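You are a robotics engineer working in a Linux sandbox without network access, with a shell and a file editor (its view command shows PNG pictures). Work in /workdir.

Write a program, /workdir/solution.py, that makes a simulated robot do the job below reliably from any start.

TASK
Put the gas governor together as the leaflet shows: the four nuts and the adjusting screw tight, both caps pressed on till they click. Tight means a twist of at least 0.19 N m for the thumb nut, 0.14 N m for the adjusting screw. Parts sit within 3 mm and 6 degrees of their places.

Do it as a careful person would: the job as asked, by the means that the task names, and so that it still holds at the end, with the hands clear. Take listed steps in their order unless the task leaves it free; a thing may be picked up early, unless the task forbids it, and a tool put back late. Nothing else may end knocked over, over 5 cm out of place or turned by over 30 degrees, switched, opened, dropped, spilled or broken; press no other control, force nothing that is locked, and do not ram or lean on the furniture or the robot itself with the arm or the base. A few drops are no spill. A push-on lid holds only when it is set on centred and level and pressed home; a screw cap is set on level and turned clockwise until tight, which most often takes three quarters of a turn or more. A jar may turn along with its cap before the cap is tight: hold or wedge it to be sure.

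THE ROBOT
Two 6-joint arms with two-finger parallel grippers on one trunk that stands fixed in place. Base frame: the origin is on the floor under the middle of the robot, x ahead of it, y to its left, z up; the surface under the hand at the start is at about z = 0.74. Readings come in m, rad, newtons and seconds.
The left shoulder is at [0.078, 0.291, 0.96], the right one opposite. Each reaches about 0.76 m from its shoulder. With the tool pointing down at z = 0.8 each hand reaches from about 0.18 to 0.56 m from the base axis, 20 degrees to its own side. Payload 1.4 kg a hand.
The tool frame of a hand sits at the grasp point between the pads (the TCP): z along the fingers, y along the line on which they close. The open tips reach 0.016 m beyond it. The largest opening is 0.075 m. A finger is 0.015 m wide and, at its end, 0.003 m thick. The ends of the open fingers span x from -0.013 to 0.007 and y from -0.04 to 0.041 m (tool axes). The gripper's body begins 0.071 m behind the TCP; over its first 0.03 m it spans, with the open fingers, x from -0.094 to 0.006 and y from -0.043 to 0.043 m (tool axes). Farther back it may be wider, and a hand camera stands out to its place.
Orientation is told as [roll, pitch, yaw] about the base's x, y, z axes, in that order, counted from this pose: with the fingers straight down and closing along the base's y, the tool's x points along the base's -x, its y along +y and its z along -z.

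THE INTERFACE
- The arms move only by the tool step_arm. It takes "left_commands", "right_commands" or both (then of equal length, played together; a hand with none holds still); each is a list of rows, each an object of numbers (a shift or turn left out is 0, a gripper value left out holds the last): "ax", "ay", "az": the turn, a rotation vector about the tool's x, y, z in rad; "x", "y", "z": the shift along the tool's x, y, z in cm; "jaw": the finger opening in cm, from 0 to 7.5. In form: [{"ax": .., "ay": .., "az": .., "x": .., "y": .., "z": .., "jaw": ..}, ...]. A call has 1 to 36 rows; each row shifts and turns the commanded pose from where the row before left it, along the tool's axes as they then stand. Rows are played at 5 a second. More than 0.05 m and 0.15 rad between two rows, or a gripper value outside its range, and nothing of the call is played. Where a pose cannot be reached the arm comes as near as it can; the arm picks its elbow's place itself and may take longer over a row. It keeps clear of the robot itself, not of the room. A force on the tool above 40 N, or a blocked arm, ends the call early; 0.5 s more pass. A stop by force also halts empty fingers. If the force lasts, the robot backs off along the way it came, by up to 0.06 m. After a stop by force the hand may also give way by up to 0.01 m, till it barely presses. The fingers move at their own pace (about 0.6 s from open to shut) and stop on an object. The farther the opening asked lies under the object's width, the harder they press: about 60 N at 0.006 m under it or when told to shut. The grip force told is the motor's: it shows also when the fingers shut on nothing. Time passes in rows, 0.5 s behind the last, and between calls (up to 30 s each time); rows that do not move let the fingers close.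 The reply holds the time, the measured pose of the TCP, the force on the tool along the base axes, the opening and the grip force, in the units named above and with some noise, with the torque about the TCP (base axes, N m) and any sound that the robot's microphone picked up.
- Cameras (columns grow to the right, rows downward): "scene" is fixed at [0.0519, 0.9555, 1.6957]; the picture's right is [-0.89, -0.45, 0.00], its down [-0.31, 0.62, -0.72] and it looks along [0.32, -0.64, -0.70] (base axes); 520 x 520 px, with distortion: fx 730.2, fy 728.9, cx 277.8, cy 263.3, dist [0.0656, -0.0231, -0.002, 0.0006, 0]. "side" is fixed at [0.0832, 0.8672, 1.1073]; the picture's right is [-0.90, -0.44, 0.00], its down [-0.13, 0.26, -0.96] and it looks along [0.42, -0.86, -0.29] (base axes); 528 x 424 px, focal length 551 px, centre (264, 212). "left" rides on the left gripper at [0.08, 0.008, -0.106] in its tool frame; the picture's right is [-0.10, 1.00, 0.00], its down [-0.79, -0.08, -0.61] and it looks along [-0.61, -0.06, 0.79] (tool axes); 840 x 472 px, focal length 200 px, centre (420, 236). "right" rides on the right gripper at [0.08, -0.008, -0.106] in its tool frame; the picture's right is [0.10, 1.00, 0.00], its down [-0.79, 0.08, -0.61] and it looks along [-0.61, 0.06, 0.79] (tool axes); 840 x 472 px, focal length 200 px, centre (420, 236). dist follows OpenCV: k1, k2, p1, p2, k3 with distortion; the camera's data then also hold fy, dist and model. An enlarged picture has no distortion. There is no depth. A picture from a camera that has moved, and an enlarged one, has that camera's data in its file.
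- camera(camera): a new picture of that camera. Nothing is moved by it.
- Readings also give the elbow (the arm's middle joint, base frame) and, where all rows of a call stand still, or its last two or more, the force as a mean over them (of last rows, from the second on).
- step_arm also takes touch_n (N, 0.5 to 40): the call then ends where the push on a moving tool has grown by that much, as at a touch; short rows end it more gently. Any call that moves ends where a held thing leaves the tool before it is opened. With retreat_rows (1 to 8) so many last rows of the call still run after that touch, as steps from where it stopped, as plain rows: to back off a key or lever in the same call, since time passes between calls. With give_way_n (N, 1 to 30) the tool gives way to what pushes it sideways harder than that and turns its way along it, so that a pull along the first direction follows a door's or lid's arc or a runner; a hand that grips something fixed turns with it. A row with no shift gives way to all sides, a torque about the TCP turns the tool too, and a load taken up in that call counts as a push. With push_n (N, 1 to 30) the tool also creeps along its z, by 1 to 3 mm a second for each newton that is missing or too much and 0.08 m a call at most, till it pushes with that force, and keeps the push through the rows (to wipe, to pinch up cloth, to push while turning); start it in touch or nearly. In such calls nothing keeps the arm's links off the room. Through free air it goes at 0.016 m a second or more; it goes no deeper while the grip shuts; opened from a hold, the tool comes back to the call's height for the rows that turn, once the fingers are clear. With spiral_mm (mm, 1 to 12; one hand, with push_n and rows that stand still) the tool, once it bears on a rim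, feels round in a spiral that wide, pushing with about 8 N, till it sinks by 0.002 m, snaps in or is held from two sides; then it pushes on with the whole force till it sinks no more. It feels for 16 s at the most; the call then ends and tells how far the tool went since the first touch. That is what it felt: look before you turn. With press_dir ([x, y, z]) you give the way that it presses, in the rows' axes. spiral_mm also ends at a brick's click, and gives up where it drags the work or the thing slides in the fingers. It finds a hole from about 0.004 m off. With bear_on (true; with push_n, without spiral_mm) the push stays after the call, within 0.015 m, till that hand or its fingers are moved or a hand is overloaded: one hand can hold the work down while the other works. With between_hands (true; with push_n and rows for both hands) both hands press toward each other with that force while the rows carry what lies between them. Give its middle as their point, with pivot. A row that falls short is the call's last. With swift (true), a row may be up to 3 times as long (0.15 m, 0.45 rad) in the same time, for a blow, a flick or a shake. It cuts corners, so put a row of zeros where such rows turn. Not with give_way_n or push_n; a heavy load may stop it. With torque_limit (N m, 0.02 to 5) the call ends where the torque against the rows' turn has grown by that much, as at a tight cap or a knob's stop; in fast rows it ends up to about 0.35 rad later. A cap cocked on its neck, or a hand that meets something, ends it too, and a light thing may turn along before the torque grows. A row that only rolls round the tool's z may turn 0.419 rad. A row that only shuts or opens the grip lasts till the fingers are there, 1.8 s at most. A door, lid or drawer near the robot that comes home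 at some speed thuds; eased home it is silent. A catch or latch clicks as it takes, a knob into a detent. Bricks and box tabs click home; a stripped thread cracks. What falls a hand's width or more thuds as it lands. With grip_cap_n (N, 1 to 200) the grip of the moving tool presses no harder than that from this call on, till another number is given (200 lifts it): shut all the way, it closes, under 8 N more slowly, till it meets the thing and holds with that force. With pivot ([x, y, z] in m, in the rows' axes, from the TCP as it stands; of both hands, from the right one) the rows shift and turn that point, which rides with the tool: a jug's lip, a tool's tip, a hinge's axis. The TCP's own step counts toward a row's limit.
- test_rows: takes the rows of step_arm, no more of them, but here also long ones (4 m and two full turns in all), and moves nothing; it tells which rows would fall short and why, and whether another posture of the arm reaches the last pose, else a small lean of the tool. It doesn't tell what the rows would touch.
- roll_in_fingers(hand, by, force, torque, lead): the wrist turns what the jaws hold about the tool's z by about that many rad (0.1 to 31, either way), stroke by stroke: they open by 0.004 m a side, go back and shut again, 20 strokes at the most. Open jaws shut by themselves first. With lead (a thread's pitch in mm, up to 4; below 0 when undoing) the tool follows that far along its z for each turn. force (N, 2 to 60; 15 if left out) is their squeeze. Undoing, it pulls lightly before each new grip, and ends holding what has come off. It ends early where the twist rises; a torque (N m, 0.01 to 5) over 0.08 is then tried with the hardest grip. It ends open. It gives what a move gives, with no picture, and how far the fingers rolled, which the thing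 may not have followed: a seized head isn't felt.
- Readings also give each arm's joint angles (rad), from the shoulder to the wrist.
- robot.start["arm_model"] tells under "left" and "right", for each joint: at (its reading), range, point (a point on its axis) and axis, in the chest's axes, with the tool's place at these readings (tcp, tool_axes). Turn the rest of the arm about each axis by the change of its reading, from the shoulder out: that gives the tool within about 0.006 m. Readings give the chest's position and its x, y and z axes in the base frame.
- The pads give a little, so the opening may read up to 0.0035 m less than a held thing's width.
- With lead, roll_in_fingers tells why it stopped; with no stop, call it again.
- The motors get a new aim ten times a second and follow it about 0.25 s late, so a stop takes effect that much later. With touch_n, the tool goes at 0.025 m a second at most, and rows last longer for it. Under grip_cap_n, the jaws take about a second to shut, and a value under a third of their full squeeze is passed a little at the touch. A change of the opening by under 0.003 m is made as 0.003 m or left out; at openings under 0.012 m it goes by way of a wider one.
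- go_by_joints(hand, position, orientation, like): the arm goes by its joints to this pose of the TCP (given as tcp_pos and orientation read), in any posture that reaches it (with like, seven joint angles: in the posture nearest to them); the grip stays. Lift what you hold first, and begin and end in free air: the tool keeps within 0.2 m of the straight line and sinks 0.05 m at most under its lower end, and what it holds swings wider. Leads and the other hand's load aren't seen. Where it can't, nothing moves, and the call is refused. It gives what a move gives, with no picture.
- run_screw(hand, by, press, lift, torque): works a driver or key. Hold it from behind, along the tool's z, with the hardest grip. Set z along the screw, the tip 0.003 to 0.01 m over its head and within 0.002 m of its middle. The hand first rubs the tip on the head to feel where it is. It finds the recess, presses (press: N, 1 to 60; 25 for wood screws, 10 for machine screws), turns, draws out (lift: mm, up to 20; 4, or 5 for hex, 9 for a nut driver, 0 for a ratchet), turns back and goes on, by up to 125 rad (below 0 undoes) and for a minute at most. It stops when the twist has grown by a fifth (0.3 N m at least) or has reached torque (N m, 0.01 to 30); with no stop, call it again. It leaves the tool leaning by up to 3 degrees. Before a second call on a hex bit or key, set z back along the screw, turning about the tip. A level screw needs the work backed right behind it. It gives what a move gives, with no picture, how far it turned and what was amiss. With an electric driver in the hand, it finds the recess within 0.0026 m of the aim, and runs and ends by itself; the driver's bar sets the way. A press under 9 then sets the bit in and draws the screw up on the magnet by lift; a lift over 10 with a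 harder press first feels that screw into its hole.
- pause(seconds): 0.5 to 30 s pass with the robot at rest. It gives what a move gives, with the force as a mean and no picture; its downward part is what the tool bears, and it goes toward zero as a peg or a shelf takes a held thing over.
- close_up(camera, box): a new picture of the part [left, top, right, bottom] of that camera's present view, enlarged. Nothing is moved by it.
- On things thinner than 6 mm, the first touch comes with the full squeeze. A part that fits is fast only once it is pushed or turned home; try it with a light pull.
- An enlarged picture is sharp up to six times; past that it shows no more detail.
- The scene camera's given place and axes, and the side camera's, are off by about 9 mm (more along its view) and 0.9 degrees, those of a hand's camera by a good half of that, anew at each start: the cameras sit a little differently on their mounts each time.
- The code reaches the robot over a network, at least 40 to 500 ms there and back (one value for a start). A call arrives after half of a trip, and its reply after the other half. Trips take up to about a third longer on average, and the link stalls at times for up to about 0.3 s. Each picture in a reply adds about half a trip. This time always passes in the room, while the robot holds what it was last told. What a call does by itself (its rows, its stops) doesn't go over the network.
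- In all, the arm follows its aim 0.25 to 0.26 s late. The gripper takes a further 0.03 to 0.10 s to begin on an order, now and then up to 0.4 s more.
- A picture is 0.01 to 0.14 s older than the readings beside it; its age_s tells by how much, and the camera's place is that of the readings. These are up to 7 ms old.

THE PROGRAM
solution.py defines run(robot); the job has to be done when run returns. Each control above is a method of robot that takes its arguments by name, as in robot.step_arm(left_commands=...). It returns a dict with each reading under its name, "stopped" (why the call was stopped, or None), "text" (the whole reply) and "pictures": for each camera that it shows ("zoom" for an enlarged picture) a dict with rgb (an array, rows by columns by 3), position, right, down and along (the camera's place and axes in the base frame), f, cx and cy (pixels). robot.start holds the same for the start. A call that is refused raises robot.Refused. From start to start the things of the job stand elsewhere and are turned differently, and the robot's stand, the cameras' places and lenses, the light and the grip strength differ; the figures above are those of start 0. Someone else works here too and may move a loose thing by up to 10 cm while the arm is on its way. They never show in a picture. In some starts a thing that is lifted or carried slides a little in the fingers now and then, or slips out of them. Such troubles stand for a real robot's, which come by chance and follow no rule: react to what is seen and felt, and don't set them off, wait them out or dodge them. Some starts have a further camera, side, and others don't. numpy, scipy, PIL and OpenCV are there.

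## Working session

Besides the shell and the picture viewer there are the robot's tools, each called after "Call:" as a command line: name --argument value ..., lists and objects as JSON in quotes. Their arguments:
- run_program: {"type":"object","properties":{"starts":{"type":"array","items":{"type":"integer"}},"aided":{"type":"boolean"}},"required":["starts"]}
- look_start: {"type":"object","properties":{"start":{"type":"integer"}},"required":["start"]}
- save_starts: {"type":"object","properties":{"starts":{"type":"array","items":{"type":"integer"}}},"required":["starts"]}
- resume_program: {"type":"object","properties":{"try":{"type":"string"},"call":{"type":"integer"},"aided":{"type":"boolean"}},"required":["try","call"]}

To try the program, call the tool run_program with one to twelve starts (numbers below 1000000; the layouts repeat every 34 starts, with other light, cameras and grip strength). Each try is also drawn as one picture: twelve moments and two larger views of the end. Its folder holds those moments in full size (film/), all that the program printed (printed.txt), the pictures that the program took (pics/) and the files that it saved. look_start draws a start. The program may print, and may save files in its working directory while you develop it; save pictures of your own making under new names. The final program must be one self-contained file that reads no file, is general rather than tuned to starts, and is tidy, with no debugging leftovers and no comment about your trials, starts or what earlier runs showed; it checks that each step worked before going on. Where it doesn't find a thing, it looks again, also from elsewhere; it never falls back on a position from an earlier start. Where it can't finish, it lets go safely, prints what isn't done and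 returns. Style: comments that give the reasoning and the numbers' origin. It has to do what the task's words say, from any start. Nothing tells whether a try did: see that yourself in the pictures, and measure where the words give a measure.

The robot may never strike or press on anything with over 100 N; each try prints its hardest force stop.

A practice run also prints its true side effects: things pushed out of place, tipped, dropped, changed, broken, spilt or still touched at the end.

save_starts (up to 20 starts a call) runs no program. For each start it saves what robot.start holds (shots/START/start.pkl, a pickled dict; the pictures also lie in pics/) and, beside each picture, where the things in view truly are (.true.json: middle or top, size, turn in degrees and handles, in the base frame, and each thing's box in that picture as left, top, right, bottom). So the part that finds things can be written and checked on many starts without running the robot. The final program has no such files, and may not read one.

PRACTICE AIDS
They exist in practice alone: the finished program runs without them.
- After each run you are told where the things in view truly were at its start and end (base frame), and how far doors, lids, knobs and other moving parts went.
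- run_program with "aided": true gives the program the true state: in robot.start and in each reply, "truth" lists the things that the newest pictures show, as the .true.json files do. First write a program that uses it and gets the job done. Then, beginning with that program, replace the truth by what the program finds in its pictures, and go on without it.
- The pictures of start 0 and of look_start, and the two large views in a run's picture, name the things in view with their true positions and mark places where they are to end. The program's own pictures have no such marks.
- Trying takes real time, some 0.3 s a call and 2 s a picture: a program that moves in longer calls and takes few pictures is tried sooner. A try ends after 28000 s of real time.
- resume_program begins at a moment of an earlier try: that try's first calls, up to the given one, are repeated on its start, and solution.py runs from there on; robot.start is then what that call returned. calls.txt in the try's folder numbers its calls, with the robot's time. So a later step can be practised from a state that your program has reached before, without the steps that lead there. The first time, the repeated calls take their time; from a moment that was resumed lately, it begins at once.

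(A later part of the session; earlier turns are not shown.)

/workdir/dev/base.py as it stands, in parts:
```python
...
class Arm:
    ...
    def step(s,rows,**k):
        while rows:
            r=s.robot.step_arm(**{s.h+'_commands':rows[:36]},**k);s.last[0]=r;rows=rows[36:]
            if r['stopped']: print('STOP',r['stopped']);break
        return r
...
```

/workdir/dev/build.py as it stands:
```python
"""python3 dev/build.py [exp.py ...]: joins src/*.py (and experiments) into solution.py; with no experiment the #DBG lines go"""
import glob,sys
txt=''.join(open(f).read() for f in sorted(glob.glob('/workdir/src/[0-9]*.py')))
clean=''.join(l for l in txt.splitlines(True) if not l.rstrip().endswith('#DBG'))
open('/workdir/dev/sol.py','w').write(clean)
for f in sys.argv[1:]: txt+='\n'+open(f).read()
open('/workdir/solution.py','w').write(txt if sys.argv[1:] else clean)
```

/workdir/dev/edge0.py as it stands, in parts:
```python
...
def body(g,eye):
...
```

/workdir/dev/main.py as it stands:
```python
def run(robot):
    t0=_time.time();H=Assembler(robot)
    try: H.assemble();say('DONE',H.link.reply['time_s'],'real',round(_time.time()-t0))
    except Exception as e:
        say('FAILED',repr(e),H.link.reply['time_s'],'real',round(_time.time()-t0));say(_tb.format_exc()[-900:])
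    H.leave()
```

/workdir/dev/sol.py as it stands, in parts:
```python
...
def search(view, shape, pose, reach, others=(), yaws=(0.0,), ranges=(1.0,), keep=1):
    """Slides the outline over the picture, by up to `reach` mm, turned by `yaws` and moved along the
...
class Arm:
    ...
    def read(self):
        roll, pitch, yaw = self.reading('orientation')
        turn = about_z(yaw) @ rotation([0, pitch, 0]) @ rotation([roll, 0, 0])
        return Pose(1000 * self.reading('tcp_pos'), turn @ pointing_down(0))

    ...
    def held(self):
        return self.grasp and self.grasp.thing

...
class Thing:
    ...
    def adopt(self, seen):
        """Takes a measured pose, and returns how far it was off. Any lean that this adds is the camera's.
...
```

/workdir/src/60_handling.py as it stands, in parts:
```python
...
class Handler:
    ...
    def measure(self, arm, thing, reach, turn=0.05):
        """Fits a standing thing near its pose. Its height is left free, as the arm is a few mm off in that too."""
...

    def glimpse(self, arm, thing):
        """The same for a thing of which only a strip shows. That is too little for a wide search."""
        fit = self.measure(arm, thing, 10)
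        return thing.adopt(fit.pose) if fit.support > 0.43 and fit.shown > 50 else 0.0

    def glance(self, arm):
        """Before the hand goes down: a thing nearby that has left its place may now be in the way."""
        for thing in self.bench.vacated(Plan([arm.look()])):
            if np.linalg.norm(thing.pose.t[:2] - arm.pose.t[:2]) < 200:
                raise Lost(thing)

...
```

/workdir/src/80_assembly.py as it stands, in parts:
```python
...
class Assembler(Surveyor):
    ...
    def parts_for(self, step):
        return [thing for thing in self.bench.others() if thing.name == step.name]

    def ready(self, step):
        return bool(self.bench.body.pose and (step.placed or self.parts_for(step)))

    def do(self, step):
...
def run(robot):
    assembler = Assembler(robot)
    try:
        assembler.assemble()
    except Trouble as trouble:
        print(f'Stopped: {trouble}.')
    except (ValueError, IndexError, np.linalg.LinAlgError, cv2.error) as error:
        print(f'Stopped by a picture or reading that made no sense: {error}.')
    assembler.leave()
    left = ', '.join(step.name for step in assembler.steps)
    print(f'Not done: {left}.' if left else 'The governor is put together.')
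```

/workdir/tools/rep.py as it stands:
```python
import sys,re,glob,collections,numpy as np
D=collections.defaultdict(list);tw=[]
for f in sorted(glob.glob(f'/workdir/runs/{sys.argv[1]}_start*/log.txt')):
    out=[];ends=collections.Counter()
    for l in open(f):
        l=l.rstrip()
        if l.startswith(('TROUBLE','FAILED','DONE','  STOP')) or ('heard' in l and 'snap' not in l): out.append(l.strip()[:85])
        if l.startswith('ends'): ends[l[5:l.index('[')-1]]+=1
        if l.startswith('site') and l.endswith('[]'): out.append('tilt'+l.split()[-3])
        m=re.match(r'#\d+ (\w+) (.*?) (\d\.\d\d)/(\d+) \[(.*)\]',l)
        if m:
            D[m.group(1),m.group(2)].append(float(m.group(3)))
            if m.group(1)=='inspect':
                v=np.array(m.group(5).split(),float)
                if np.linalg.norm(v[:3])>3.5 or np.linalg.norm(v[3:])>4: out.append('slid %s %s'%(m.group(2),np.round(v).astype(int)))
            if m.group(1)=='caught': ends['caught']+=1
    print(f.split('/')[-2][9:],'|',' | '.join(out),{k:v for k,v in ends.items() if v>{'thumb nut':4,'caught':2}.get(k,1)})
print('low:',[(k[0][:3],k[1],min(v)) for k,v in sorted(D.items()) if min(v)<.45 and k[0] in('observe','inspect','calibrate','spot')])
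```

View /workdir/view/m.jpg

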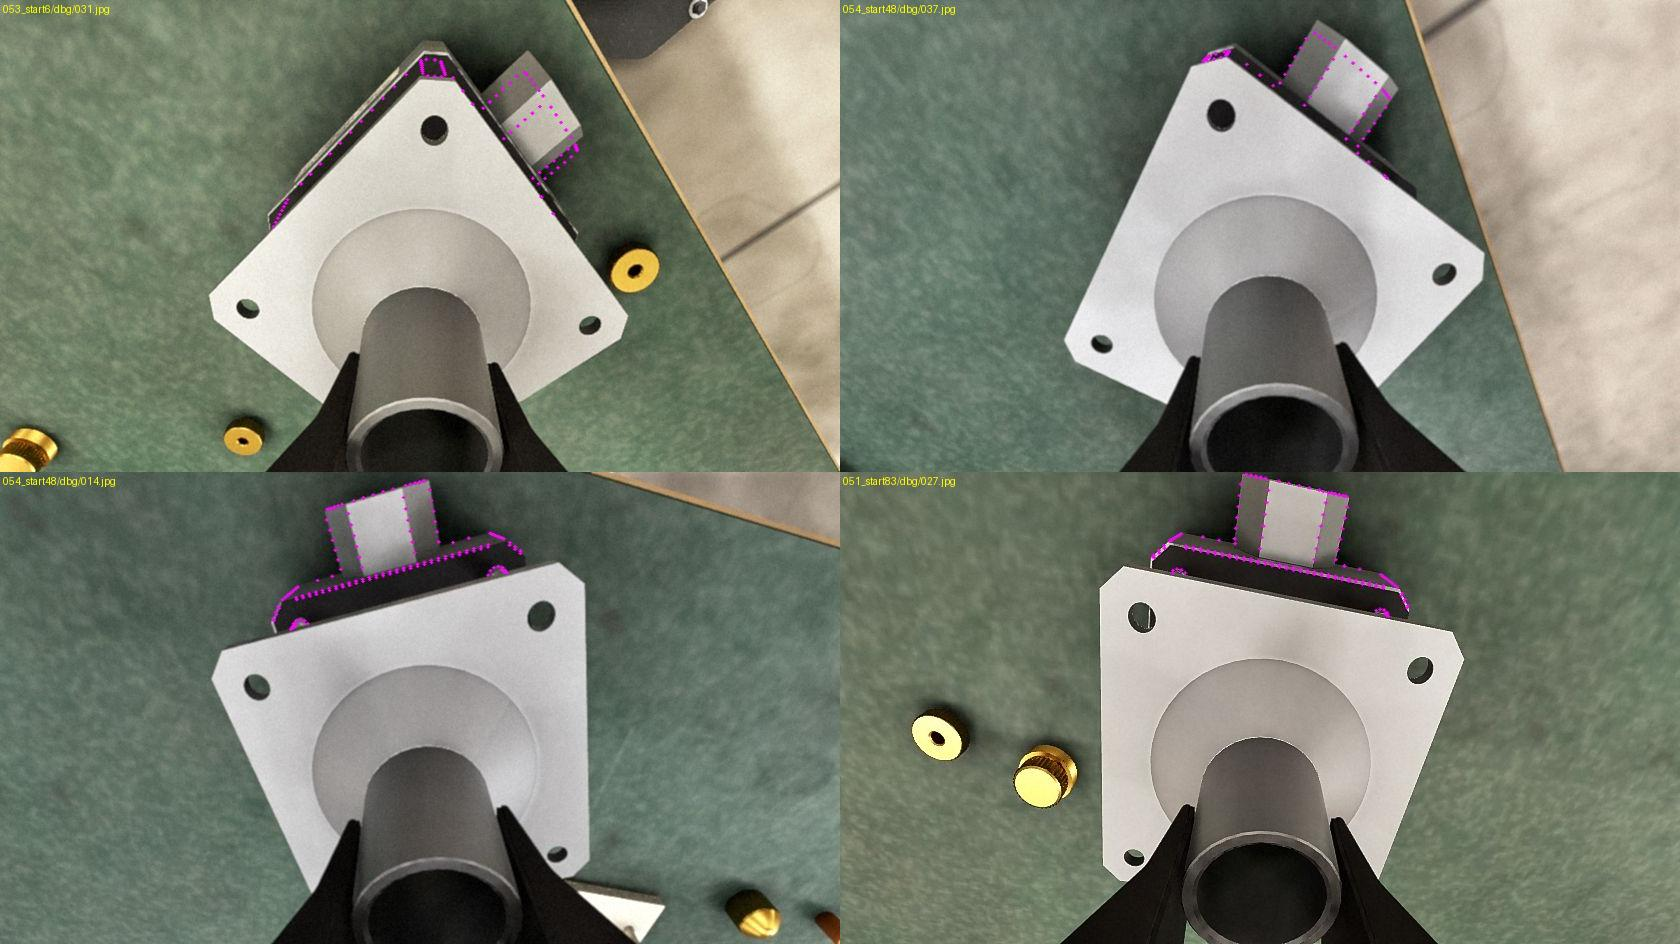

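```bash
cd /workdir; python3 - <<'EOF'
p='src/60_handling.py';s=open(p).read()
old=s[s.index("    def glimpse(self, arm, thing):"):s.index("    def glance(self, arm):")]
new='''    def glimpse(self, arm, thing):
        """The same where only a strip of it shows past the held thing, whose edges would mislead a wide search."""
        fit = max((self.measure(arm, thing, reach) for reach in (2, 6)), key=lambda fit: fit.support)
        return thing.adopt(fit.pose) if fit.support > 0.43 and fit.shown > 50 else 0.0

'''
s=s.replace(old,new);open(p,'w').write(s)
p='src/80_assembly.py';s=open(p).read()
old='''        return bool(self.bench.body.pose and (step.placed or self.parts_for(step)))
'''
new='''        held = any(arm.grasp and arm.held.name == step.name for arm in self.arms)
        return bool(self.bench.body.pose and (step.placed or held or self.parts_for(step)))
'''
assert old in s
s=s.replace(old,new)
old='''    except (ValueError, IndexError, np.linalg.LinAlgError, cv2.error) as error:
        print(f'Stopped by a picture or reading that made no sense: {error}.')
'''
new='''    except Exception as error:  # a picture or reading that makes no sense must not leave a part in the air
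        print(f'Stopped by {error!r}.')
'''
assert old in s
s=s.replace(old,new);open(p,'w').write(s)
EOF
for k in 80 82 83 84; do echo "== $k"; grep -E "TROUBLE|^site|^shift|>>|STOP|STEP" runs/048_start$k/log.txt | cut -c1-130 | sed -E 's/ +/ /g' | awk '{printf "%s | ", $0} /STEP/{printf "\n"}' | cut -c1-900 | grep -E "TROUBLE"; done
```

```text
== 80
site [360.00 -8.00 740.00] 0 left 48 34 ['cover', 'thumb nut'] | shift cover [402.52 -46.67] [ 590.00 -260.00] 0 0 right 22 | site [360.00 -8.00 740.00] 0 left 48 34 ['thumb nut'] | shift thumb nut [301.72 36.58] [260.00 70.00] 0 0 left 0 | site [360.00 -8.00 740.00] 0 left 48 34 [] |  STOP t308 stopped in row 7 (left hand): the held thing left the tool; the commanded pose is now the measured one | TROUBLE the body is not in the fingers 308.7 | site [360.00 -8.00 740.00] 0 left 48 34 [] |  STOP t387 stopped in row 6 (left hand): the held thing left the tool; the commanded pose is now the measured one | TROUBLE the body is not in the fingers 388.1 | site [360.00 -8.00 740.00] 0 left 48 34 [] | STEP filter ring 501.5 | 
== 82
 STOP t386 stopped in row 20 (left hand): the held thing left the tool; the commanded pose is now the measured one | TROUBLE the diaphragm is not in the fingers 387.2 | STEP diaphragm 435.5 | 
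shift thumb nut [ 718.36 -311.12] [365.00 10.00] 0 0 right 48 |  STOP t1548 stopped in row 5 (left hand): the held thing left the tool; the commanded pose is now the measured one | TROUBLE the thumb nut is not in the fingers 1549.5 | STEP thumb nut 1600.3 | 
shift adjusting screw [ 382.02 -248.38] [365.00 10.00] 0 0 right 0 |  STOP t1866 stopped in row 5 (left hand): the held thing left the tool; the commanded pose is now the measured one | TROUBLE the adjusting screw is not in the fingers 1867.1 | STEP adjusting screw 1915.3 | 
== 83
site [360.00 4.00 740.00] 0 right 0 34 ['cover', 'thumb nut', 'thumb nut'] | shift cover [479.85 -15.92] [ 290.00 -170.00] 0 0 right 0 | site [360.00 4.00 740.00] 0 right 0 34 ['thumb nut', 'thumb nut'] | shift thumb nut [351.35 37.93] [245.00 40.00] 0 0 right 0 | TROUBLE the thumb nut is not where it was 280.6 | site [360.00 4.00 740.00] 0 right 0 34 ['thumb nut'] | shift thumb nut [319.98 26.66] [245.00 40.00] 0 0 right 0 | site [360.00 -8.00 740.00] 0 right 0 34 [] | STEP filter ring 437.5 | 
shift spring button [611.52 278.18] [485.00 295.00] 0 0 left 37 | TROUBLE the thumb nut is not where it was 749.1 | STEP spring button 802.5 | 
 STOP t883 stopped in row 4 (right hand): the held thing left the tool; the commanded pose is now the measured one | TROUBLE the cover is not in the fingers 884.4 | STEP cover 936.3 | 
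 STOP t1520 stopped in row 4 (right hand): the held thing left the tool; the commanded pose is now the measured one | TROUBLE the thumb nut is not in the fingers 1521.0 | STEP thumb nut 1578.8 | 
shift test point cap [563.92 358.59] [260.00 70.00] 0 0 left 0 |  STOP t2114 stopped in row 3 (left hand): the held thing left the tool; the commanded pose is now the measured one | TROUBLE the test point cap is not in the fingers 2115.3 | STEP test point cap 2178.2 | 
== 84
site [ 444.00 -248.00 740.00] 8 right 30 58 ['cover'] | shift cover [ 537.43 -212.55] [ 335.00 -380.00] 0 0 right 12 | site [ 444.00 -236.00 740.00] 9 right 37 58 [] |  STOP t301 stopped in row 33 (right hand): the held thing left the tool; the commanded pose is now the measured one | TROUBLE the body is not in the fingers 302.2 | site [ 444.00 -236.00 740.00] 9 right 0 34 [] | site [ 444.00 -248.00 740.00] 8 right 0 34 [] | TROUBLE the thumb nut is not where it was 450.1 |  STOP t483 stopped in row 15 (right hand): the held thing left the tool; the commanded pose is now the measured one | TROUBLE the body is not in the fingers 484.1 | site [348.00 16.00 740.00] 0 right 12 58 ['diaphragm'] | shift diaphragm [379.76 8.21] [380.00 280.00] 0 0 left 0 | site [348.00 16.00 740.00] 0 right 12 58 [] |  STOP t650 stopped in row 8 (right hand): the held thing left the tool; the commanded pose is 
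```

```bash
cd /workdir; python3 dev/build.py dev/dbg.py dev/main.py; python3 -c "import ast;ast.parse(open('solution.py').read())"
```

```text
(no output)
```

Call:
run_program --starts '[71,85,86,87,103,107,109,110,112,113,115,116]' --aided true

```text
start 71: the program ran to its end; ended at 1948 s after 1361 calls; force stops 0; side effects: none; picture: runs/055_start71/film.png
truly, at the start (base frame, m): governor body middle [0.286, 0.168, 0.775], turned -34.0 degrees; filter ring middle [0.269, 0.288, 0.756], turned -75.0 degrees; valve spindle middle [0.391, 0.477, 0.762], turned -64.0 degrees; diaphragm middle [0.534, 0.479, 0.75], turned -93.0 degrees; spring middle [0.409, 0.368, 0.759], turned 169.0 degrees; spring button middle [0.24, 0.422, 0.747], turned 63.0 degrees; governor cover middle [0.477, 0.014, 0.775], turned -76.0 degrees; thumb nut middle [0.348, -0.048, 0.746], turned -141.0 degrees; thumb nut middle [0.252, 0.028, 0.746], turned -143.0 degrees; thumb nut middle [0.385, 0.019, 0.746], turned 170.0 degrees; thumb nut middle [0.516, 0.191, 0.746], turned 91.0 degrees; adjusting screw middle [0.288, -0.163, 0.752], turned -101.0 degrees; dust cap middle [0.461, -0.099, 0.753], turned -160.0 degrees; test point cap middle [0.465, 0.349, 0.749], turned 155.0 degrees; governor leaflet middle [0.697, 0.181, 0.873], turned -88.0 degrees
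truly, at the end (base frame, m): governor body middle [0.339, 0.172, 0.775], turned -27.0 degrees; filter ring middle [0.339, 0.173, 0.768], turned -40.0 degrees; valve spindle middle [0.339, 0.173, 0.774], turned -120.0 degrees; diaphragm middle [0.339, 0.173, 0.796], turned -27.0 degrees; spring middle [0.34, 0.173, 0.819], turned 132.0 degrees; spring button middle [0.34, 0.173, 0.84], turned -43.0 degrees; governor cover middle [0.34, 0.173, 0.823], turned -27.0 degrees; thumb nut middle [0.287, 0.155, 0.8], turned -52.0 degrees; thumb nut middle [0.392, 0.19, 0.8], turned -84.0 degrees; thumb nut middle [0.322, 0.225, 0.8], turned -84.0 degrees; thumb nut middle [0.357, 0.12, 0.8], turned 101.0 degrees; adjusting screw middle [0.34, 0.173, 0.861], turned -20.0 degrees; dust cap middle [0.34, 0.173, 0.864], turned -120.0 degrees; test point cap middle [0.397, 0.144, 0.792], turned 120.0 degrees; swirl disc middle [0.395, 0.82, 0.791], turned -90.0 degrees

start 85: the program ran to its end; ended at 2524 s after 1885 calls; force stops 0; side effects: none; picture: runs/055_start85/film.png
truly, at the start (base frame, m): governor body middle [0.533, 0.063, 0.775], turned -85.0 degrees; filter ring middle [0.555, -0.126, 0.756], turned 29.0 degrees; valve spindle middle [0.578, 0.345, 0.762], turned -180.0 degrees; diaphragm middle [0.324, 0.138, 0.75], turned -65.0 degrees; spring middle [0.576, 0.201, 0.759], turned -127.0 degrees; spring button middle [0.429, -0.001, 0.747], turned -71.0 degrees; governor cover middle [0.499, -0.305, 0.775], turned -3.0 degrees; thumb nut middle [0.592, -0.336, 0.746], turned 178.0 degrees; thumb nut middle [0.261, -0.004, 0.746], turned 177.0 degrees; thumb nut middle [0.441, -0.103, 0.746], turned -54.0 degrees; thumb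 nut middle [0.432, -0.171, 0.746], turned 122.0 degrees; adjusting screw middle [0.361, -0.12, 0.752], turned -151.0 degrees; dust cap middle [0.312, -0.227, 0.753], turned 56.0 degrees; test point cap middle [0.345, 0.254, 0.749], turned -61.0 degrees
truly, at the end (base frame, m): governor body middle [0.345, -0.014, 0.775], turned -2.0 degrees; filter ring middle [0.346, -0.014, 0.768], turned 40.0 degrees; valve spindle middle [0.345, -0.014, 0.774], turned -148.0 degrees; diaphragm middle [0.345, -0.014, 0.796], turned -1.0 degrees; spring middle [0.344, -0.014, 0.819], turned -156.0 degrees; spring button middle [0.345, -0.014, 0.84], turned -83.0 degrees; governor cover middle [0.345, -0.013, 0.823], turned 88.0 degrees; thumb nut middle [0.383, -0.054, 0.8], turned 116.0 degrees; thumb nut middle [0.385, 0.024, 0.8], turned -132.0 degrees; thumb nut middle [0.305, -0.052, 0.8], turned 135.0 degrees; thumb nut middle [0.307, 0.026, 0.8], turned -174.0 degrees; adjusting screw middle [0.345, -0.013, 0.861], turned -104.0 degrees; dust cap middle [0.345, -0.013, 0.865], turned 89.0 degrees; test point cap middle [0.409, -0.016, 0.792], turned 152.0 degrees; swirl disc middle [0.445, 0.67, 0.791], turned -90.0 degrees; swirl disc rest middle [0.445, 0.67, 0.745], turned -90.0 degrees

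start 86: the program ran to its end; ended at 2143 s after 1374 calls; force stops 0; side effects: none; picture: runs/055_start86/film.png
truly, at the start (base frame, m): governor body middle [0.513, 0.154, 0.775], turned -91.0 degrees; filter ring middle [0.409, 0.045, 0.756], turned 26.0 degrees; valve spindle middle [0.305, 0.518, 0.762], turned 162.0 degrees; diaphragm middle [0.534, 0.431, 0.75], turned 174.0 degrees; spring middle [0.383, 0.22, 0.759], turned 121.0 degrees; spring button middle [0.511, 0.297, 0.747], turned 149.0 degrees; governor cover middle [0.317, 0.351, 0.775], turned 144.0 degrees; thumb nut middle [0.27, -0.031, 0.746], turned -161.0 degrees; thumb nut middle [0.545, -0.029, 0.746], turned 113.0 degrees; thumb nut middle [0.612, 0.119, 0.746], turned 72.0 degrees; thumb nut middle [0.416, -0.042, 0.746], turned 147.0 degrees; adjusting screw middle [0.394, -0.131, 0.752], turned -76.0 degrees; dust cap middle [0.506, -0.206, 0.753], turned 87.0 degrees; test point cap middle [0.377, 0.468, 0.749], turned 122.0 degrees
truly, at the end (base frame, m): governor body middle [0.313, 0.054, 0.775], turned -89.0 degrees; filter ring middle [0.312, 0.055, 0.768], turned 17.0 degrees; valve spindle middle [0.313, 0.054, 0.774], turned 75.0 degrees; diaphragm middle [0.313, 0.054, 0.796], turned -89.0 degrees; spring middle [0.313, 0.054, 0.819], turned 91.0 degrees; spring button middle [0.312, 0.053, 0.84], turned 105.0 degrees; governor cover middle [0.312, 0.054, 0.823], turned 91.0 degrees; thumb nut middle [0.352, 0.016, 0.8], turned -177.0 degrees; thumb nut middle [0.274, 0.015, 0.8], turned 85.0 degrees; thumb nut middle [0.351, 0.094, 0.8], turned 69.0 degrees; thumb nut middle [0.273, 0.093, 0.8], turned 175.0 degrees; adjusting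 screw middle [0.312, 0.054, 0.861], turned -45.0 degrees; dust cap middle [0.312, 0.054, 0.864], turned 134.0 degrees; test point cap middle [0.313, -0.01, 0.792], turned 4.0 degrees

start 87: the program ran to its end; ended at 1897 s after 1479 calls; force stops 0; side effects: none; picture: runs/055_start87/film.png
truly, at the start (base frame, m): governor body middle [0.498, -0.071, 0.775], turned 92.0 degrees; filter ring middle [0.41, 0.135, 0.756], turned 173.0 degrees; valve spindle middle [0.582, -0.14, 0.762], turned 102.0 degrees; diaphragm middle [0.409, 0.302, 0.75], turned -11.0 degrees; spring middle [0.51, 0.121, 0.759], turned -91.0 degrees; spring button middle [0.631, 0.212, 0.747], turned -115.0 degrees; governor cover middle [0.335, -0.287, 0.775], turned -81.0 degrees; thumb nut middle [0.556, -0.253, 0.746], turned 144.0 degrees; thumb nut middle [0.346, 0.014, 0.746], turned -176.0 degrees; thumb nut middle [0.643, -0.348, 0.746], turned -92.0 degrees; thumb nut middle [0.518, -0.201, 0.746], turned -99.0 degrees; adjusting screw middle [0.405, -0.144, 0.752], turned -10.0 degrees; dust cap middle [0.546, -0.375, 0.753], turned 133.0 degrees; test point cap middle [0.542, 0.18, 0.749], turned -87.0 degrees; swirl disc middle [0.495, 0.62, 0.791], turned -90.0 degrees; swirl disc rest middle [0.495, 0.62, 0.745], turned -90.0 degrees
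truly, at the end (base frame, m): governor body middle [0.359, -0.008, 0.775], turned 90.0 degrees; filter ring middle [0.358, -0.008, 0.768], turned 151.0 degrees; valve spindle middle [0.359, -0.008, 0.774], turned 132.0 degrees; diaphragm middle [0.359, -0.008, 0.796], turned 0.0 degrees; spring middle [0.359, -0.008, 0.819], turned -10.0 degrees; spring button middle [0.359, -0.008, 0.84], turned -152.0 degrees; governor cover middle [0.359, -0.008, 0.823], turned 0.0 degrees; thumb nut middle [0.32, -0.047, 0.8], turned -116.0 degrees; thumb nut middle [0.32, 0.031, 0.8], turned -106.0 degrees; thumb nut middle [0.398, 0.03, 0.8], turned 79.0 degrees; thumb nut middle [0.398, -0.048, 0.8], turned 111.0 degrees; adjusting screw middle [0.359, -0.008, 0.861], turned 13.0 degrees; dust cap middle [0.359, -0.008, 0.864], turned -171.0 degrees; test point cap middle [0.359, 0.056, 0.792], turned 107.0 degrees; swirl disc middle [0.495, 0.62, 0.791], turned -90.0 degrees; swirl disc rest middle [0.495, 0.62, 0.745], turned -90.0 degrees

start 103: the program ran to its end; ended at 1814 s after 1283 calls; force stops 0; side effects: none; picture: runs/055_start103/film.png
truly, at the start (base frame, m): governor body middle [0.393, 0.178, 0.775], turned 1.0 degrees; filter ring middle [0.526, 0.104, 0.756], turned 89.0 degrees; valve spindle middle [0.354, 0.289, 0.762], turned 125.0 degrees; diaphragm middle [0.517, 0.475, 0.75], turned 162.0 degrees; spring middle [0.399, 0.414, 0.759], turned -131.0 degrees; spring button middle [0.325, 0.46, 0.747], turned 71.0 degrees; governor cover middle [0.559, -0.095, 0.775], turned -9.0 degrees; thumb nut middle [0.523, 0.174, 0.746], turned -158.0 degrees; thumb nut middle [0.431, 0.035, 0.746], turned -108.0 degrees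; thumb nut middle [0.635, 0.248, 0.746], turned -136.0 degrees; thumb nut middle [0.495, 0.024, 0.746], turned 76.0 degrees; adjusting screw middle [0.332, -0.098, 0.752], turned 24.0 degrees; dust cap middle [0.657, 0.117, 0.753], turned -80.0 degrees; test point cap middle [0.488, 0.344, 0.749], turned 53.0 degrees
truly, at the end (base frame, m): governor body middle [0.395, 0.179, 0.775], turned 0.0 degrees; filter ring middle [0.395, 0.18, 0.768], turned -166.0 degrees; valve spindle middle [0.395, 0.18, 0.774], turned 102.0 degrees; diaphragm middle [0.395, 0.179, 0.796], turned -90.0 degrees; spring middle [0.395, 0.179, 0.819], turned -174.0 degrees; spring button middle [0.395, 0.179, 0.84], turned 15.0 degrees; governor cover middle [0.396, 0.179, 0.823], turned 0.0 degrees; thumb nut middle [0.356, 0.14, 0.8], turned 168.0 degrees; thumb nut middle [0.434, 0.218, 0.8], turned -6.0 degrees; thumb nut middle [0.434, 0.14, 0.8], turned 144.0 degrees; thumb nut middle [0.356, 0.218, 0.8], turned -98.0 degrees; adjusting screw middle [0.396, 0.179, 0.861], turned 147.0 degrees; dust cap middle [0.396, 0.179, 0.864], turned -109.0 degrees; test point cap middle [0.459, 0.179, 0.793], turned 44.0 degrees

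start 107: the program ran to its end; ended at 2033 s after 1584 calls; force stops 0; side effects: none; picture: runs/055_start107/film.png
truly, at the start (base frame, m): governor body middle [0.55, -0.053, 0.775], turned 17.0 degrees; filter ring middle [0.411, 0.129, 0.756], turned 14.0 degrees; valve spindle middle [0.331, 0.251, 0.762], turned 90.0 degrees; diaphragm middle [0.597, 0.346, 0.75], turned 25.0 degrees; spring middle [0.427, -0.032, 0.759], turned -90.0 degrees; spring button middle [0.474, 0.175, 0.747], turned 38.0 degrees; governor cover middle [0.406, -0.317, 0.775], turned -86.0 degrees; thumb nut middle [0.375, 0.016, 0.746], turned -91.0 degrees; thumb nut middle [0.524, -0.164, 0.746], turned 37.0 degrees; thumb nut middle [0.632, -0.237, 0.746], turned 114.0 degrees; thumb nut middle [0.304, -0.02, 0.746], turned 117.0 degrees; adjusting screw middle [0.53, 0.104, 0.752], turned -108.0 degrees; dust cap middle [0.517, -0.232, 0.753], turned 75.0 degrees; test point cap middle [0.359, 0.14, 0.749], turned 130.0 degrees; swirl disc middle [0.495, 0.62, 0.791], turned -90.0 degrees; swirl disc rest middle [0.495, 0.62, 0.745], turned -90.0 degrees
truly, at the end (base frame, m): governor body middle [0.438, 0.317, 0.775], turned 90.0 degrees; filter ring middle [0.438, 0.316, 0.768], turned 41.0 degrees; valve spindle middle [0.438, 0.317, 0.774], turned 103.0 degrees; diaphragm middle [0.438, 0.317, 0.796], turned 180.0 degrees; spring middle [0.438, 0.317, 0.819], turned 22.0 degrees; spring button middle [0.437, 0.317, 0.84], turned 58.0 degrees; governor cover middle [0.438, 0.318, 0.823], turned 0.0 degrees; thumb nut middle [0.477, 0.278, 0.8], turned -122.0 degrees; thumb nut middle [0.399, 0.278, 0.8], turned -27.0 degrees; thumb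 nut middle [0.477, 0.356, 0.8], turned -158.0 degrees; thumb nut middle [0.399, 0.356, 0.8], turned -130.0 degrees; adjusting screw middle [0.438, 0.318, 0.861], turned 6.0 degrees; dust cap middle [0.438, 0.318, 0.864], turned -118.0 degrees; test point cap middle [0.438, 0.381, 0.792], turned -111.0 degrees; swirl disc middle [0.495, 0.62, 0.791], turned -90.0 degrees; swirl disc rest middle [0.495, 0.62, 0.745], turned -90.0 degrees

start 109: the program ran to its end; ended at 2573 s after 1649 calls; force stops 0; side effects: none; picture: runs/055_start109/film.png
truly, at the start (base frame, m): governor body middle [0.4, 0.222, 0.775], turned 82.0 degrees; filter ring middle [0.421, -0.173, 0.756], turned -100.0 degrees; valve spindle middle [0.46, 0.065, 0.762], turned 25.0 degrees; diaphragm middle [0.563, 0.265, 0.75], turned -167.0 degrees; spring middle [0.282, 0.241, 0.759], turned -97.0 degrees; spring button middle [0.4, 0.076, 0.747], turned -71.0 degrees; governor cover middle [0.317, -0.317, 0.775], turned -168.0 degrees; thumb nut middle [0.455, -0.079, 0.746], turned 56.0 degrees; thumb nut middle [0.532, -0.154, 0.746], turned -5.0 degrees; thumb nut middle [0.529, 0.022, 0.746], turned 93.0 degrees; thumb nut middle [0.558, -0.328, 0.746], turned 78.0 degrees; adjusting screw middle [0.36, -0.049, 0.752], turned -90.0 degrees; dust cap middle [0.288, -0.169, 0.753], turned -107.0 degrees; test point cap middle [0.307, 0.344, 0.749], turned -157.0 degrees
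truly, at the end (base frame, m): governor body middle [0.401, 0.222, 0.775], turned 80.0 degrees; filter ring middle [0.401, 0.223, 0.768], turned -33.0 degrees; valve spindle middle [0.401, 0.223, 0.774], turned 126.0 degrees; diaphragm middle [0.4, 0.223, 0.796], turned 170.0 degrees; spring middle [0.4, 0.223, 0.819], turned -59.0 degrees; spring button middle [0.401, 0.223, 0.84], turned -58.0 degrees; governor cover middle [0.401, 0.222, 0.823], turned -100.0 degrees; thumb nut middle [0.433, 0.177, 0.8], turned 28.0 degrees; thumb nut middle [0.356, 0.19, 0.8], turned -171.0 degrees; thumb nut middle [0.369, 0.267, 0.8], turned -167.0 degrees; thumb nut middle [0.446, 0.254, 0.8], turned -151.0 degrees; adjusting screw middle [0.401, 0.222, 0.861], turned 0.0 degrees; dust cap middle [0.401, 0.222, 0.864], turned -84.0 degrees; test point cap middle [0.412, 0.285, 0.793], turned -88.0 degrees; swirl disc rest middle [0.445, 0.67, 0.745], turned -90.0 degrees

start 110: the program ran to its end; ended at 2378 s after 1509 calls; force stops 0; side effects: none; picture: runs/055_start110/film.png
truly, at the start (base frame, m): governor body middle [0.4, 0.416, 0.775], turned -32.0 degrees; filter ring middle [0.313, 0.202, 0.756], turned -93.0 degrees; valve spindle middle [0.268, 0.447, 0.762], turned 121.0 degrees; diaphragm middle [0.602, 0.477, 0.75], turned 75.0 degrees; spring middle [0.305, 0.276, 0.759], turned 86.0 degrees; spring button middle [0.33, 0.545, 0.747], turned 18.0 degrees; governor cover middle [0.502, -0.109, 0.775], turned 177.0 degrees; thumb nut middle [0.565, 0.072, 0.746], turned -32.0 degrees; thumb nut middle [0.552, 0.231, 0.746], turned -131.0 degrees; thumb nut middle [0.479, 0.077, 0.746], turned 119.0 degrees; thumb nut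 middle [0.395, 0.195, 0.746], turned 68.0 degrees; adjusting screw middle [0.342, 0.019, 0.752], turned -177.0 degrees; dust cap middle [0.387, -0.11, 0.753], turned -9.0 degrees; test point cap middle [0.542, 0.329, 0.749], turned 24.0 degrees
truly, at the end (base frame, m): governor body middle [0.402, 0.413, 0.775], turned 17.0 degrees; filter ring middle [0.402, 0.412, 0.768], turned -62.0 degrees; valve spindle middle [0.402, 0.412, 0.774], turned 73.0 degrees; diaphragm middle [0.402, 0.413, 0.796], turned 107.0 degrees; spring middle [0.402, 0.413, 0.819], turned 109.0 degrees; spring button middle [0.403, 0.413, 0.84], turned -5.0 degrees; governor cover middle [0.402, 0.413, 0.823], turned 17.0 degrees; thumb nut middle [0.45, 0.387, 0.8], turned -78.0 degrees; thumb nut middle [0.353, 0.438, 0.8], turned 64.0 degrees; thumb nut middle [0.376, 0.364, 0.8], turned 106.0 degrees; thumb nut middle [0.427, 0.462, 0.8], turned 117.0 degrees; adjusting screw middle [0.402, 0.413, 0.861], turned -115.0 degrees; dust cap middle [0.402, 0.413, 0.864], turned 78.0 degrees; test point cap middle [0.463, 0.432, 0.792], turned 129.0 degrees

start 112: the program ran to its end; ended at 1926 s after 1473 calls; force stops 0; side effects: none; picture: runs/055_start112/film.png
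truly, at the start (base frame, m): governor body middle [0.503, 0.026, 0.775], turned -94.0 degrees; filter ring middle [0.384, 0.135, 0.756], turned 174.0 degrees; valve spindle middle [0.533, 0.137, 0.762], turned -20.0 degrees; diaphragm middle [0.454, 0.332, 0.75], turned 36.0 degrees; spring middle [0.612, 0.24, 0.759], turned 48.0 degrees; spring button middle [0.282, 0.13, 0.747], turned 30.0 degrees; governor cover middle [0.535, -0.286, 0.775], turned -64.0 degrees; thumb nut middle [0.334, 0.031, 0.746], turned -120.0 degrees; thumb nut middle [0.563, -0.177, 0.746], turned 54.0 degrees; thumb nut middle [0.53, -0.104, 0.746], turned -147.0 degrees; thumb nut middle [0.391, -0.181, 0.746], turned 116.0 degrees; adjusting screw middle [0.309, -0.217, 0.752], turned -130.0 degrees; dust cap middle [0.41, -0.095, 0.753], turned 24.0 degrees; test point cap middle [0.56, 0.279, 0.749], turned -29.0 degrees
truly, at the end (base frame, m): governor body middle [0.347, 0.017, 0.775], turned -1.0 degrees; filter ring middle [0.347, 0.018, 0.768], turned 153.0 degrees; valve spindle middle [0.348, 0.018, 0.774], turned 55.0 degrees; diaphragm middle [0.348, 0.017, 0.796], turned -1.0 degrees; spring middle [0.348, 0.017, 0.819], turned 4.0 degrees; spring button middle [0.348, 0.017, 0.84], turned 104.0 degrees; governor cover middle [0.348, 0.018, 0.823], turned -91.0 degrees; thumb nut middle [0.387, 0.056, 0.8], turned -2.0 degrees; thumb nut middle [0.386, -0.022, 0.8], turned 84.0 degrees; thumb nut middle [0.309, 0.057, 0.8], turned 17.0 degrees; thumb nut middle [0.308, -0.021, 0.8], turned 127.0 degrees; adjusting screw middle [0.348, 0.018, 0.861], turned -98.0 degrees; dust cap middle [0.348, 0.018, 0.865], turned 45.0 degrees; test point cap middle [0.411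, 0.016, 0.792], turned 77.0 degrees; swirl disc middle [0.445, 0.67, 0.791], turned -90.0 degrees; swirl disc rest middle [0.445, 0.67, 0.745], turned -90.0 degrees

start 113: the program ran to its end; ended at 1417 s after 1056 calls; force stops 0; side effects: none; picture: runs/055_start113/film.png
truly, at the start (base frame, m): governor body middle [0.538, -0.13, 0.775], turned 159.0 degrees; filter ring middle [0.341, 0.322, 0.756], turned -119.0 degrees; valve spindle middle [0.309, 0.128, 0.762], turned 11.0 degrees; diaphragm middle [0.534, 0.193, 0.75], turned 155.0 degrees; spring middle [0.393, 0.161, 0.759], turned -136.0 degrees; spring button middle [0.42, 0.069, 0.747], turned 36.0 degrees; governor cover middle [0.361, -0.198, 0.775], turned -144.0 degrees; thumb nut middle [0.347, 0.004, 0.746], turned 104.0 degrees; thumb nut middle [0.571, -0.437, 0.746], turned -6.0 degrees; thumb nut middle [0.46, -0.384, 0.746], turned 62.0 degrees; thumb nut middle [0.44, -0.315, 0.746], turned -176.0 degrees; adjusting screw middle [0.633, -0.289, 0.752], turned -157.0 degrees; dust cap middle [0.57, 0.031, 0.753], turned 174.0 degrees; test point cap middle [0.434, -0.013, 0.749], turned 123.0 degrees; swirl disc middle [0.495, 0.62, 0.791], turned -90.0 degrees; swirl disc rest middle [0.495, 0.62, 0.745], turned -90.0 degrees
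truly, at the end (base frame, m): governor body middle [0.345, -0.012, 0.775], turned 90.0 degrees; filter ring middle [0.345, -0.011, 0.768], turned -170.0 degrees; valve spindle middle [0.346, -0.012, 0.774], turned -6.0 degrees; diaphragm middle [0.345, -0.012, 0.796], turned -90.0 degrees; spring middle [0.345, -0.011, 0.819], turned -165.0 degrees; spring button middle [0.345, -0.012, 0.84], turned -13.0 degrees; governor cover middle [0.345, -0.012, 0.823], turned -90.0 degrees; thumb nut middle [0.306, -0.051, 0.8], turned -113.0 degrees; thumb nut middle [0.66, -0.443, 0.746], turned -14.0 degrees; thumb nut middle [0.384, -0.051, 0.8], turned 11.0 degrees; thumb nut middle [0.306, 0.027, 0.8], turned -86.0 degrees; adjusting screw middle [0.633, -0.289, 0.752], turned -157.0 degrees; dust cap middle [0.57, 0.031, 0.753], turned 174.0 degrees; test point cap middle [0.434, -0.013, 0.749], turned 123.0 degrees; swirl disc middle [0.495, 0.62, 0.791], turned -90.0 degrees; swirl disc rest middle [0.495, 0.62, 0.745], turned -90.0 degrees

start 115: the program ran to its end; ended at 2216 s after 1376 calls; force stops 0; side effects: none; picture: runs/055_start115/film.png
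truly, at the start (base frame, m): governor body middle [0.478, 0.166, 0.775], turned -88.0 degrees; filter ring middle [0.519, 0.513, 0.756], turned -24.0 degrees; valve spindle middle [0.37, 0.118, 0.762], turned 70.0 degrees; diaphragm middle [0.511, 0.352, 0.75], turned 106.0 degrees; spring middle [0.376, 0.395, 0.759], turned -82.0 degrees; spring button middle [0.283, 0.371, 0.747], turned 105.0 degrees; governor cover middle [0.543, -0.047, 0.775], turned 145.0 degrees; thumb nut middle [0.353, -0.008, 0.746], turned 119.0 degrees; thumb nut middle [0.292, 0.29, 0.746], turned 25.0 degrees; thumb nut middle [0.287, -0.157, 0.746], turned -101.0 degrees; thumb nut middle [0.266, 0.026, 0.746], turned -104.0 degrees; adjusting screw middle [0.623, 0.154, 0.752], turned -80.0 degrees; dust cap middle [0.552, -0.172, 0.753], turned 116.0 degrees; test point cap middle [0.425, 0.295, 0.749], turned 168.0 degrees
truly, at the end (base frame, m): governor body middle [0.433, 0.195, 0.775], turned -16.0 degrees; filter ring middle [0.433, 0.196, 0.768], turned 42.0 degrees; valve spindle middle [0.434, 0.195, 0.774], turned 86.0 degrees; diaphragm middle [0.434, 0.195, 0.796], turned 74.0 degrees; spring middle [0.433, 0.196, 0.819], turned -115.0 degrees; spring button middle [0.434, 0.195, 0.84], turned 44.0 degrees; governor cover middle [0.434, 0.194, 0.823], turned 164.0 degrees; thumb nut middle [0.407, 0.243, 0.8], turned -178.0 degrees; thumb nut middle [0.482, 0.221, 0.8], turned 70.0 degrees; thumb nut middle [0.46, 0.146, 0.8], turned 128.0 degrees; thumb nut middle [0.385, 0.168, 0.8], turned 177.0 degrees; adjusting screw middle [0.434, 0.194, 0.861], turned -104.0 degrees; dust cap middle [0.434, 0.194, 0.864], turned 178.0 degrees; test point cap middle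 [0.495, 0.177, 0.792], turned 117.0 degrees

start 116: the program ran to its end; ended at 2075 s after 1497 calls; force stops 0; side effects: none; picture: runs/055_start116/film.png
truly, at the start (base frame, m): governor body middle [0.601, 0.126, 0.775], turned -39.0 degrees; filter ring middle [0.383, 0.338, 0.756], turned -31.0 degrees; valve spindle middle [0.499, 0.297, 0.762], turned 8.0 degrees; diaphragm middle [0.42, -0.057, 0.75], turned 17.0 degrees; spring middle [0.438, 0.185, 0.759], turned -165.0 degrees; spring button middle [0.532, -0.018, 0.747], turned -67.0 degrees; governor cover middle [0.575, -0.167, 0.775], turned -67.0 degrees; thumb nut middle [0.718, -0.309, 0.746], turned 104.0 degrees; thumb nut middle [0.442, 0.039, 0.746], turned 16.0 degrees; thumb nut middle [0.444, -0.292, 0.746], turned 98.0 degrees; thumb nut middle [0.661, -0.056, 0.746], turned 104.0 degrees; adjusting screw middle [0.382, -0.247, 0.752], turned -111.0 degrees; dust cap middle [0.555, -0.333, 0.753], turned -40.0 degrees; test point cap middle [0.341, 0.098, 0.749], turned 78.0 degrees
truly, at the end (base frame, m): governor body middle [0.396, 0.457, 0.775], turned 24.0 degrees; filter ring middle [0.395, 0.456, 0.768], turned -17.0 degrees; valve spindle middle [0.396, 0.457, 0.774], turned 60.0 degrees; diaphragm middle [0.396, 0.457, 0.796], turned -156.0 degrees; spring middle [0.396, 0.456, 0.819], turned -126.0 degrees; spring button middle [0.396, 0.457, 0.84], turned 12.0 degrees; governor cover middle [0.396, 0.457, 0.823], turned 24.0 degrees; thumb nut middle [0.448, 0.437, 0.8], turned 152.0 degrees; thumb nut middle [0.416, 0.508, 0.8], turned 162.0 degrees; thumb nut middle [0.345, 0.476, 0.8], turned -86.0 degrees; thumb nut middle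 [0.377, 0.405, 0.8], turned 59.0 degrees; adjusting screw middle [0.396, 0.457, 0.861], turned -8.0 degrees; dust cap middle [0.396, 0.457, 0.864], turned 180.0 degrees; test point cap middle [0.454, 0.483, 0.792], turned 136.0 degrees; swirl disc middle [0.545, 0.62, 0.791], turned -90.0 degrees; swirl disc rest middle [0.545, 0.62, 0.745], turned -90.0 degrees
```

```bash
cd /workdir; python3 tools/rep.py 055 | cut -c1-420; tail -25 runs/055_start113/log.txt | cut -c1-200
```

```text
103 | DONE 1806.1 real 1941 {}
107 | tilt30 | STOP t361 stopped in row 1 (left hand): the held thing left the tool; the commanded p | TROUBLE the diaphragm is not in the fingers 361.9 | slid diaphragm [-1  1  4  0  0  0] | TROUBLE the spring is not where it was 503.6 | STOP t1205 stopped in row 4 (right hand): the held thing left the tool; the commanded | TROUBLE the thumb nut is not in the fingers 1206.2 | DONE 2026.2 real 2070 {}
109 | TROUBLE the cover is not where it was 812.0 | DONE 2565.6 real 2408 {'filter ring': 6, 'cover': 7}
110 | tilt0 | TROUBLE the spring button is not where it was 816.9 | DONE 2371.2 real 2312 {}
112 | tilt12 | DONE 1918.2 real 1999 {'filter ring': 2, 'cover': 10}
113 | tilt0 | TROUBLE the thumb nut is not where it was 1352.8 | TROUBLE the thumb nut could not be brought within reach 1411.5 | TROUBLE the thumb nut could not be brought within reach 1411.5 | TROUBLE the thumb nut could not be brought within reach 1411.5 | TROUBLE the thumb nut could not be brought within reach 1411.5 | TROUBLE the thumb nut could not be brought within reach 1411.5 | FAILED Trouble('the thumb nut 
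115 | tilt0 | STOP t294 stopped in row 3 (left hand): the held thing left the tool; the commanded p | TROUBLE the body is not in the fingers 295.1 | tilt0 | slid body [3 0 1 0 4 1] | slid adjusting screw [ 4  0 -1  0  2  0] | DONE 2208.3 real 2135 {'filter ring': 2}
116 | tilt30 | DONE 2069.7 real 2062 {'filter ring': 2}
71 | tilt0 | DONE 1941.3 real 2010 {}
85 | tilt22 | STOP t490 stopped in row 1 (left hand): the held thing left the tool; the commanded p | TROUBLE the valve spindle is not in the fingers 490.6 | >> t604 heard: thud | STOP t604 stopped in row 7 (left hand): the held thing left the tool; the commanded p | TROUBLE the valve spindle is not in the fingers 605.4 | TROUBLE the valve spindle or something near it stopped the fingers 683.9 | TROUBLE the valve spi
86 | tilt0 | DONE 2132.8 real 2097 {}
87 | tilt0 | DONE 1889.7 real 1988 {}
low: [('cal', 'left', 0.13), ('obs', 'body', 0.34), ('obs', 'cover', 0.07), ('obs', 'spring button', 0.01), ('obs', 'thumb nut', 0.14), ('spo', 'body', 0.3)]
surveyed 1411.5 [('thumb nut', [661.0, -450.0]), ('adjusting screw', [638.0, -295.0]), ('dust cap', [580.0, 30.0]), ('test point cap', [443.0, -10.0]), ('body', [351.0, -14.0])]
STEP thumb nut 1411.5
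TROUBLE the thumb nut could not be brought within reach 1411.5
STEP thumb nut 1411.5
TROUBLE the thumb nut could not be brought within reach 1411.5
STEP thumb nut 1411.5
TROUBLE the thumb nut could not be brought within reach 1411.5
STEP thumb nut 1411.5
TROUBLE the thumb nut could not be brought within reach 1411.5
STEP thumb nut 1411.5
TROUBLE the thumb nut could not be brought within reach 1411.5
FAILED Trouble('the thumb nut could not be brought within reach') 1411.5 real 1431
Traceback (most recent call last):
  File "solution.py", line 2084, in run
    try: H.assemble();say('DONE',H.link.reply['time_s'],'real',round(_time.time()-t0))
         ~~~~~~~~~~^^
  File "solution.py", line 1981, in assemble
    self.do(step)
    ~~~~~~~^^^^^^
  File "solution.py", line 1927, in do
    arm = self.fetch(part, list(swings))
  File "solution.py", line 1321, in fetch
    raise Trouble(f'the {thing.name} could not be brought within reach')
<run_path>.Trouble: the thumb nut could not be brought within reach
```

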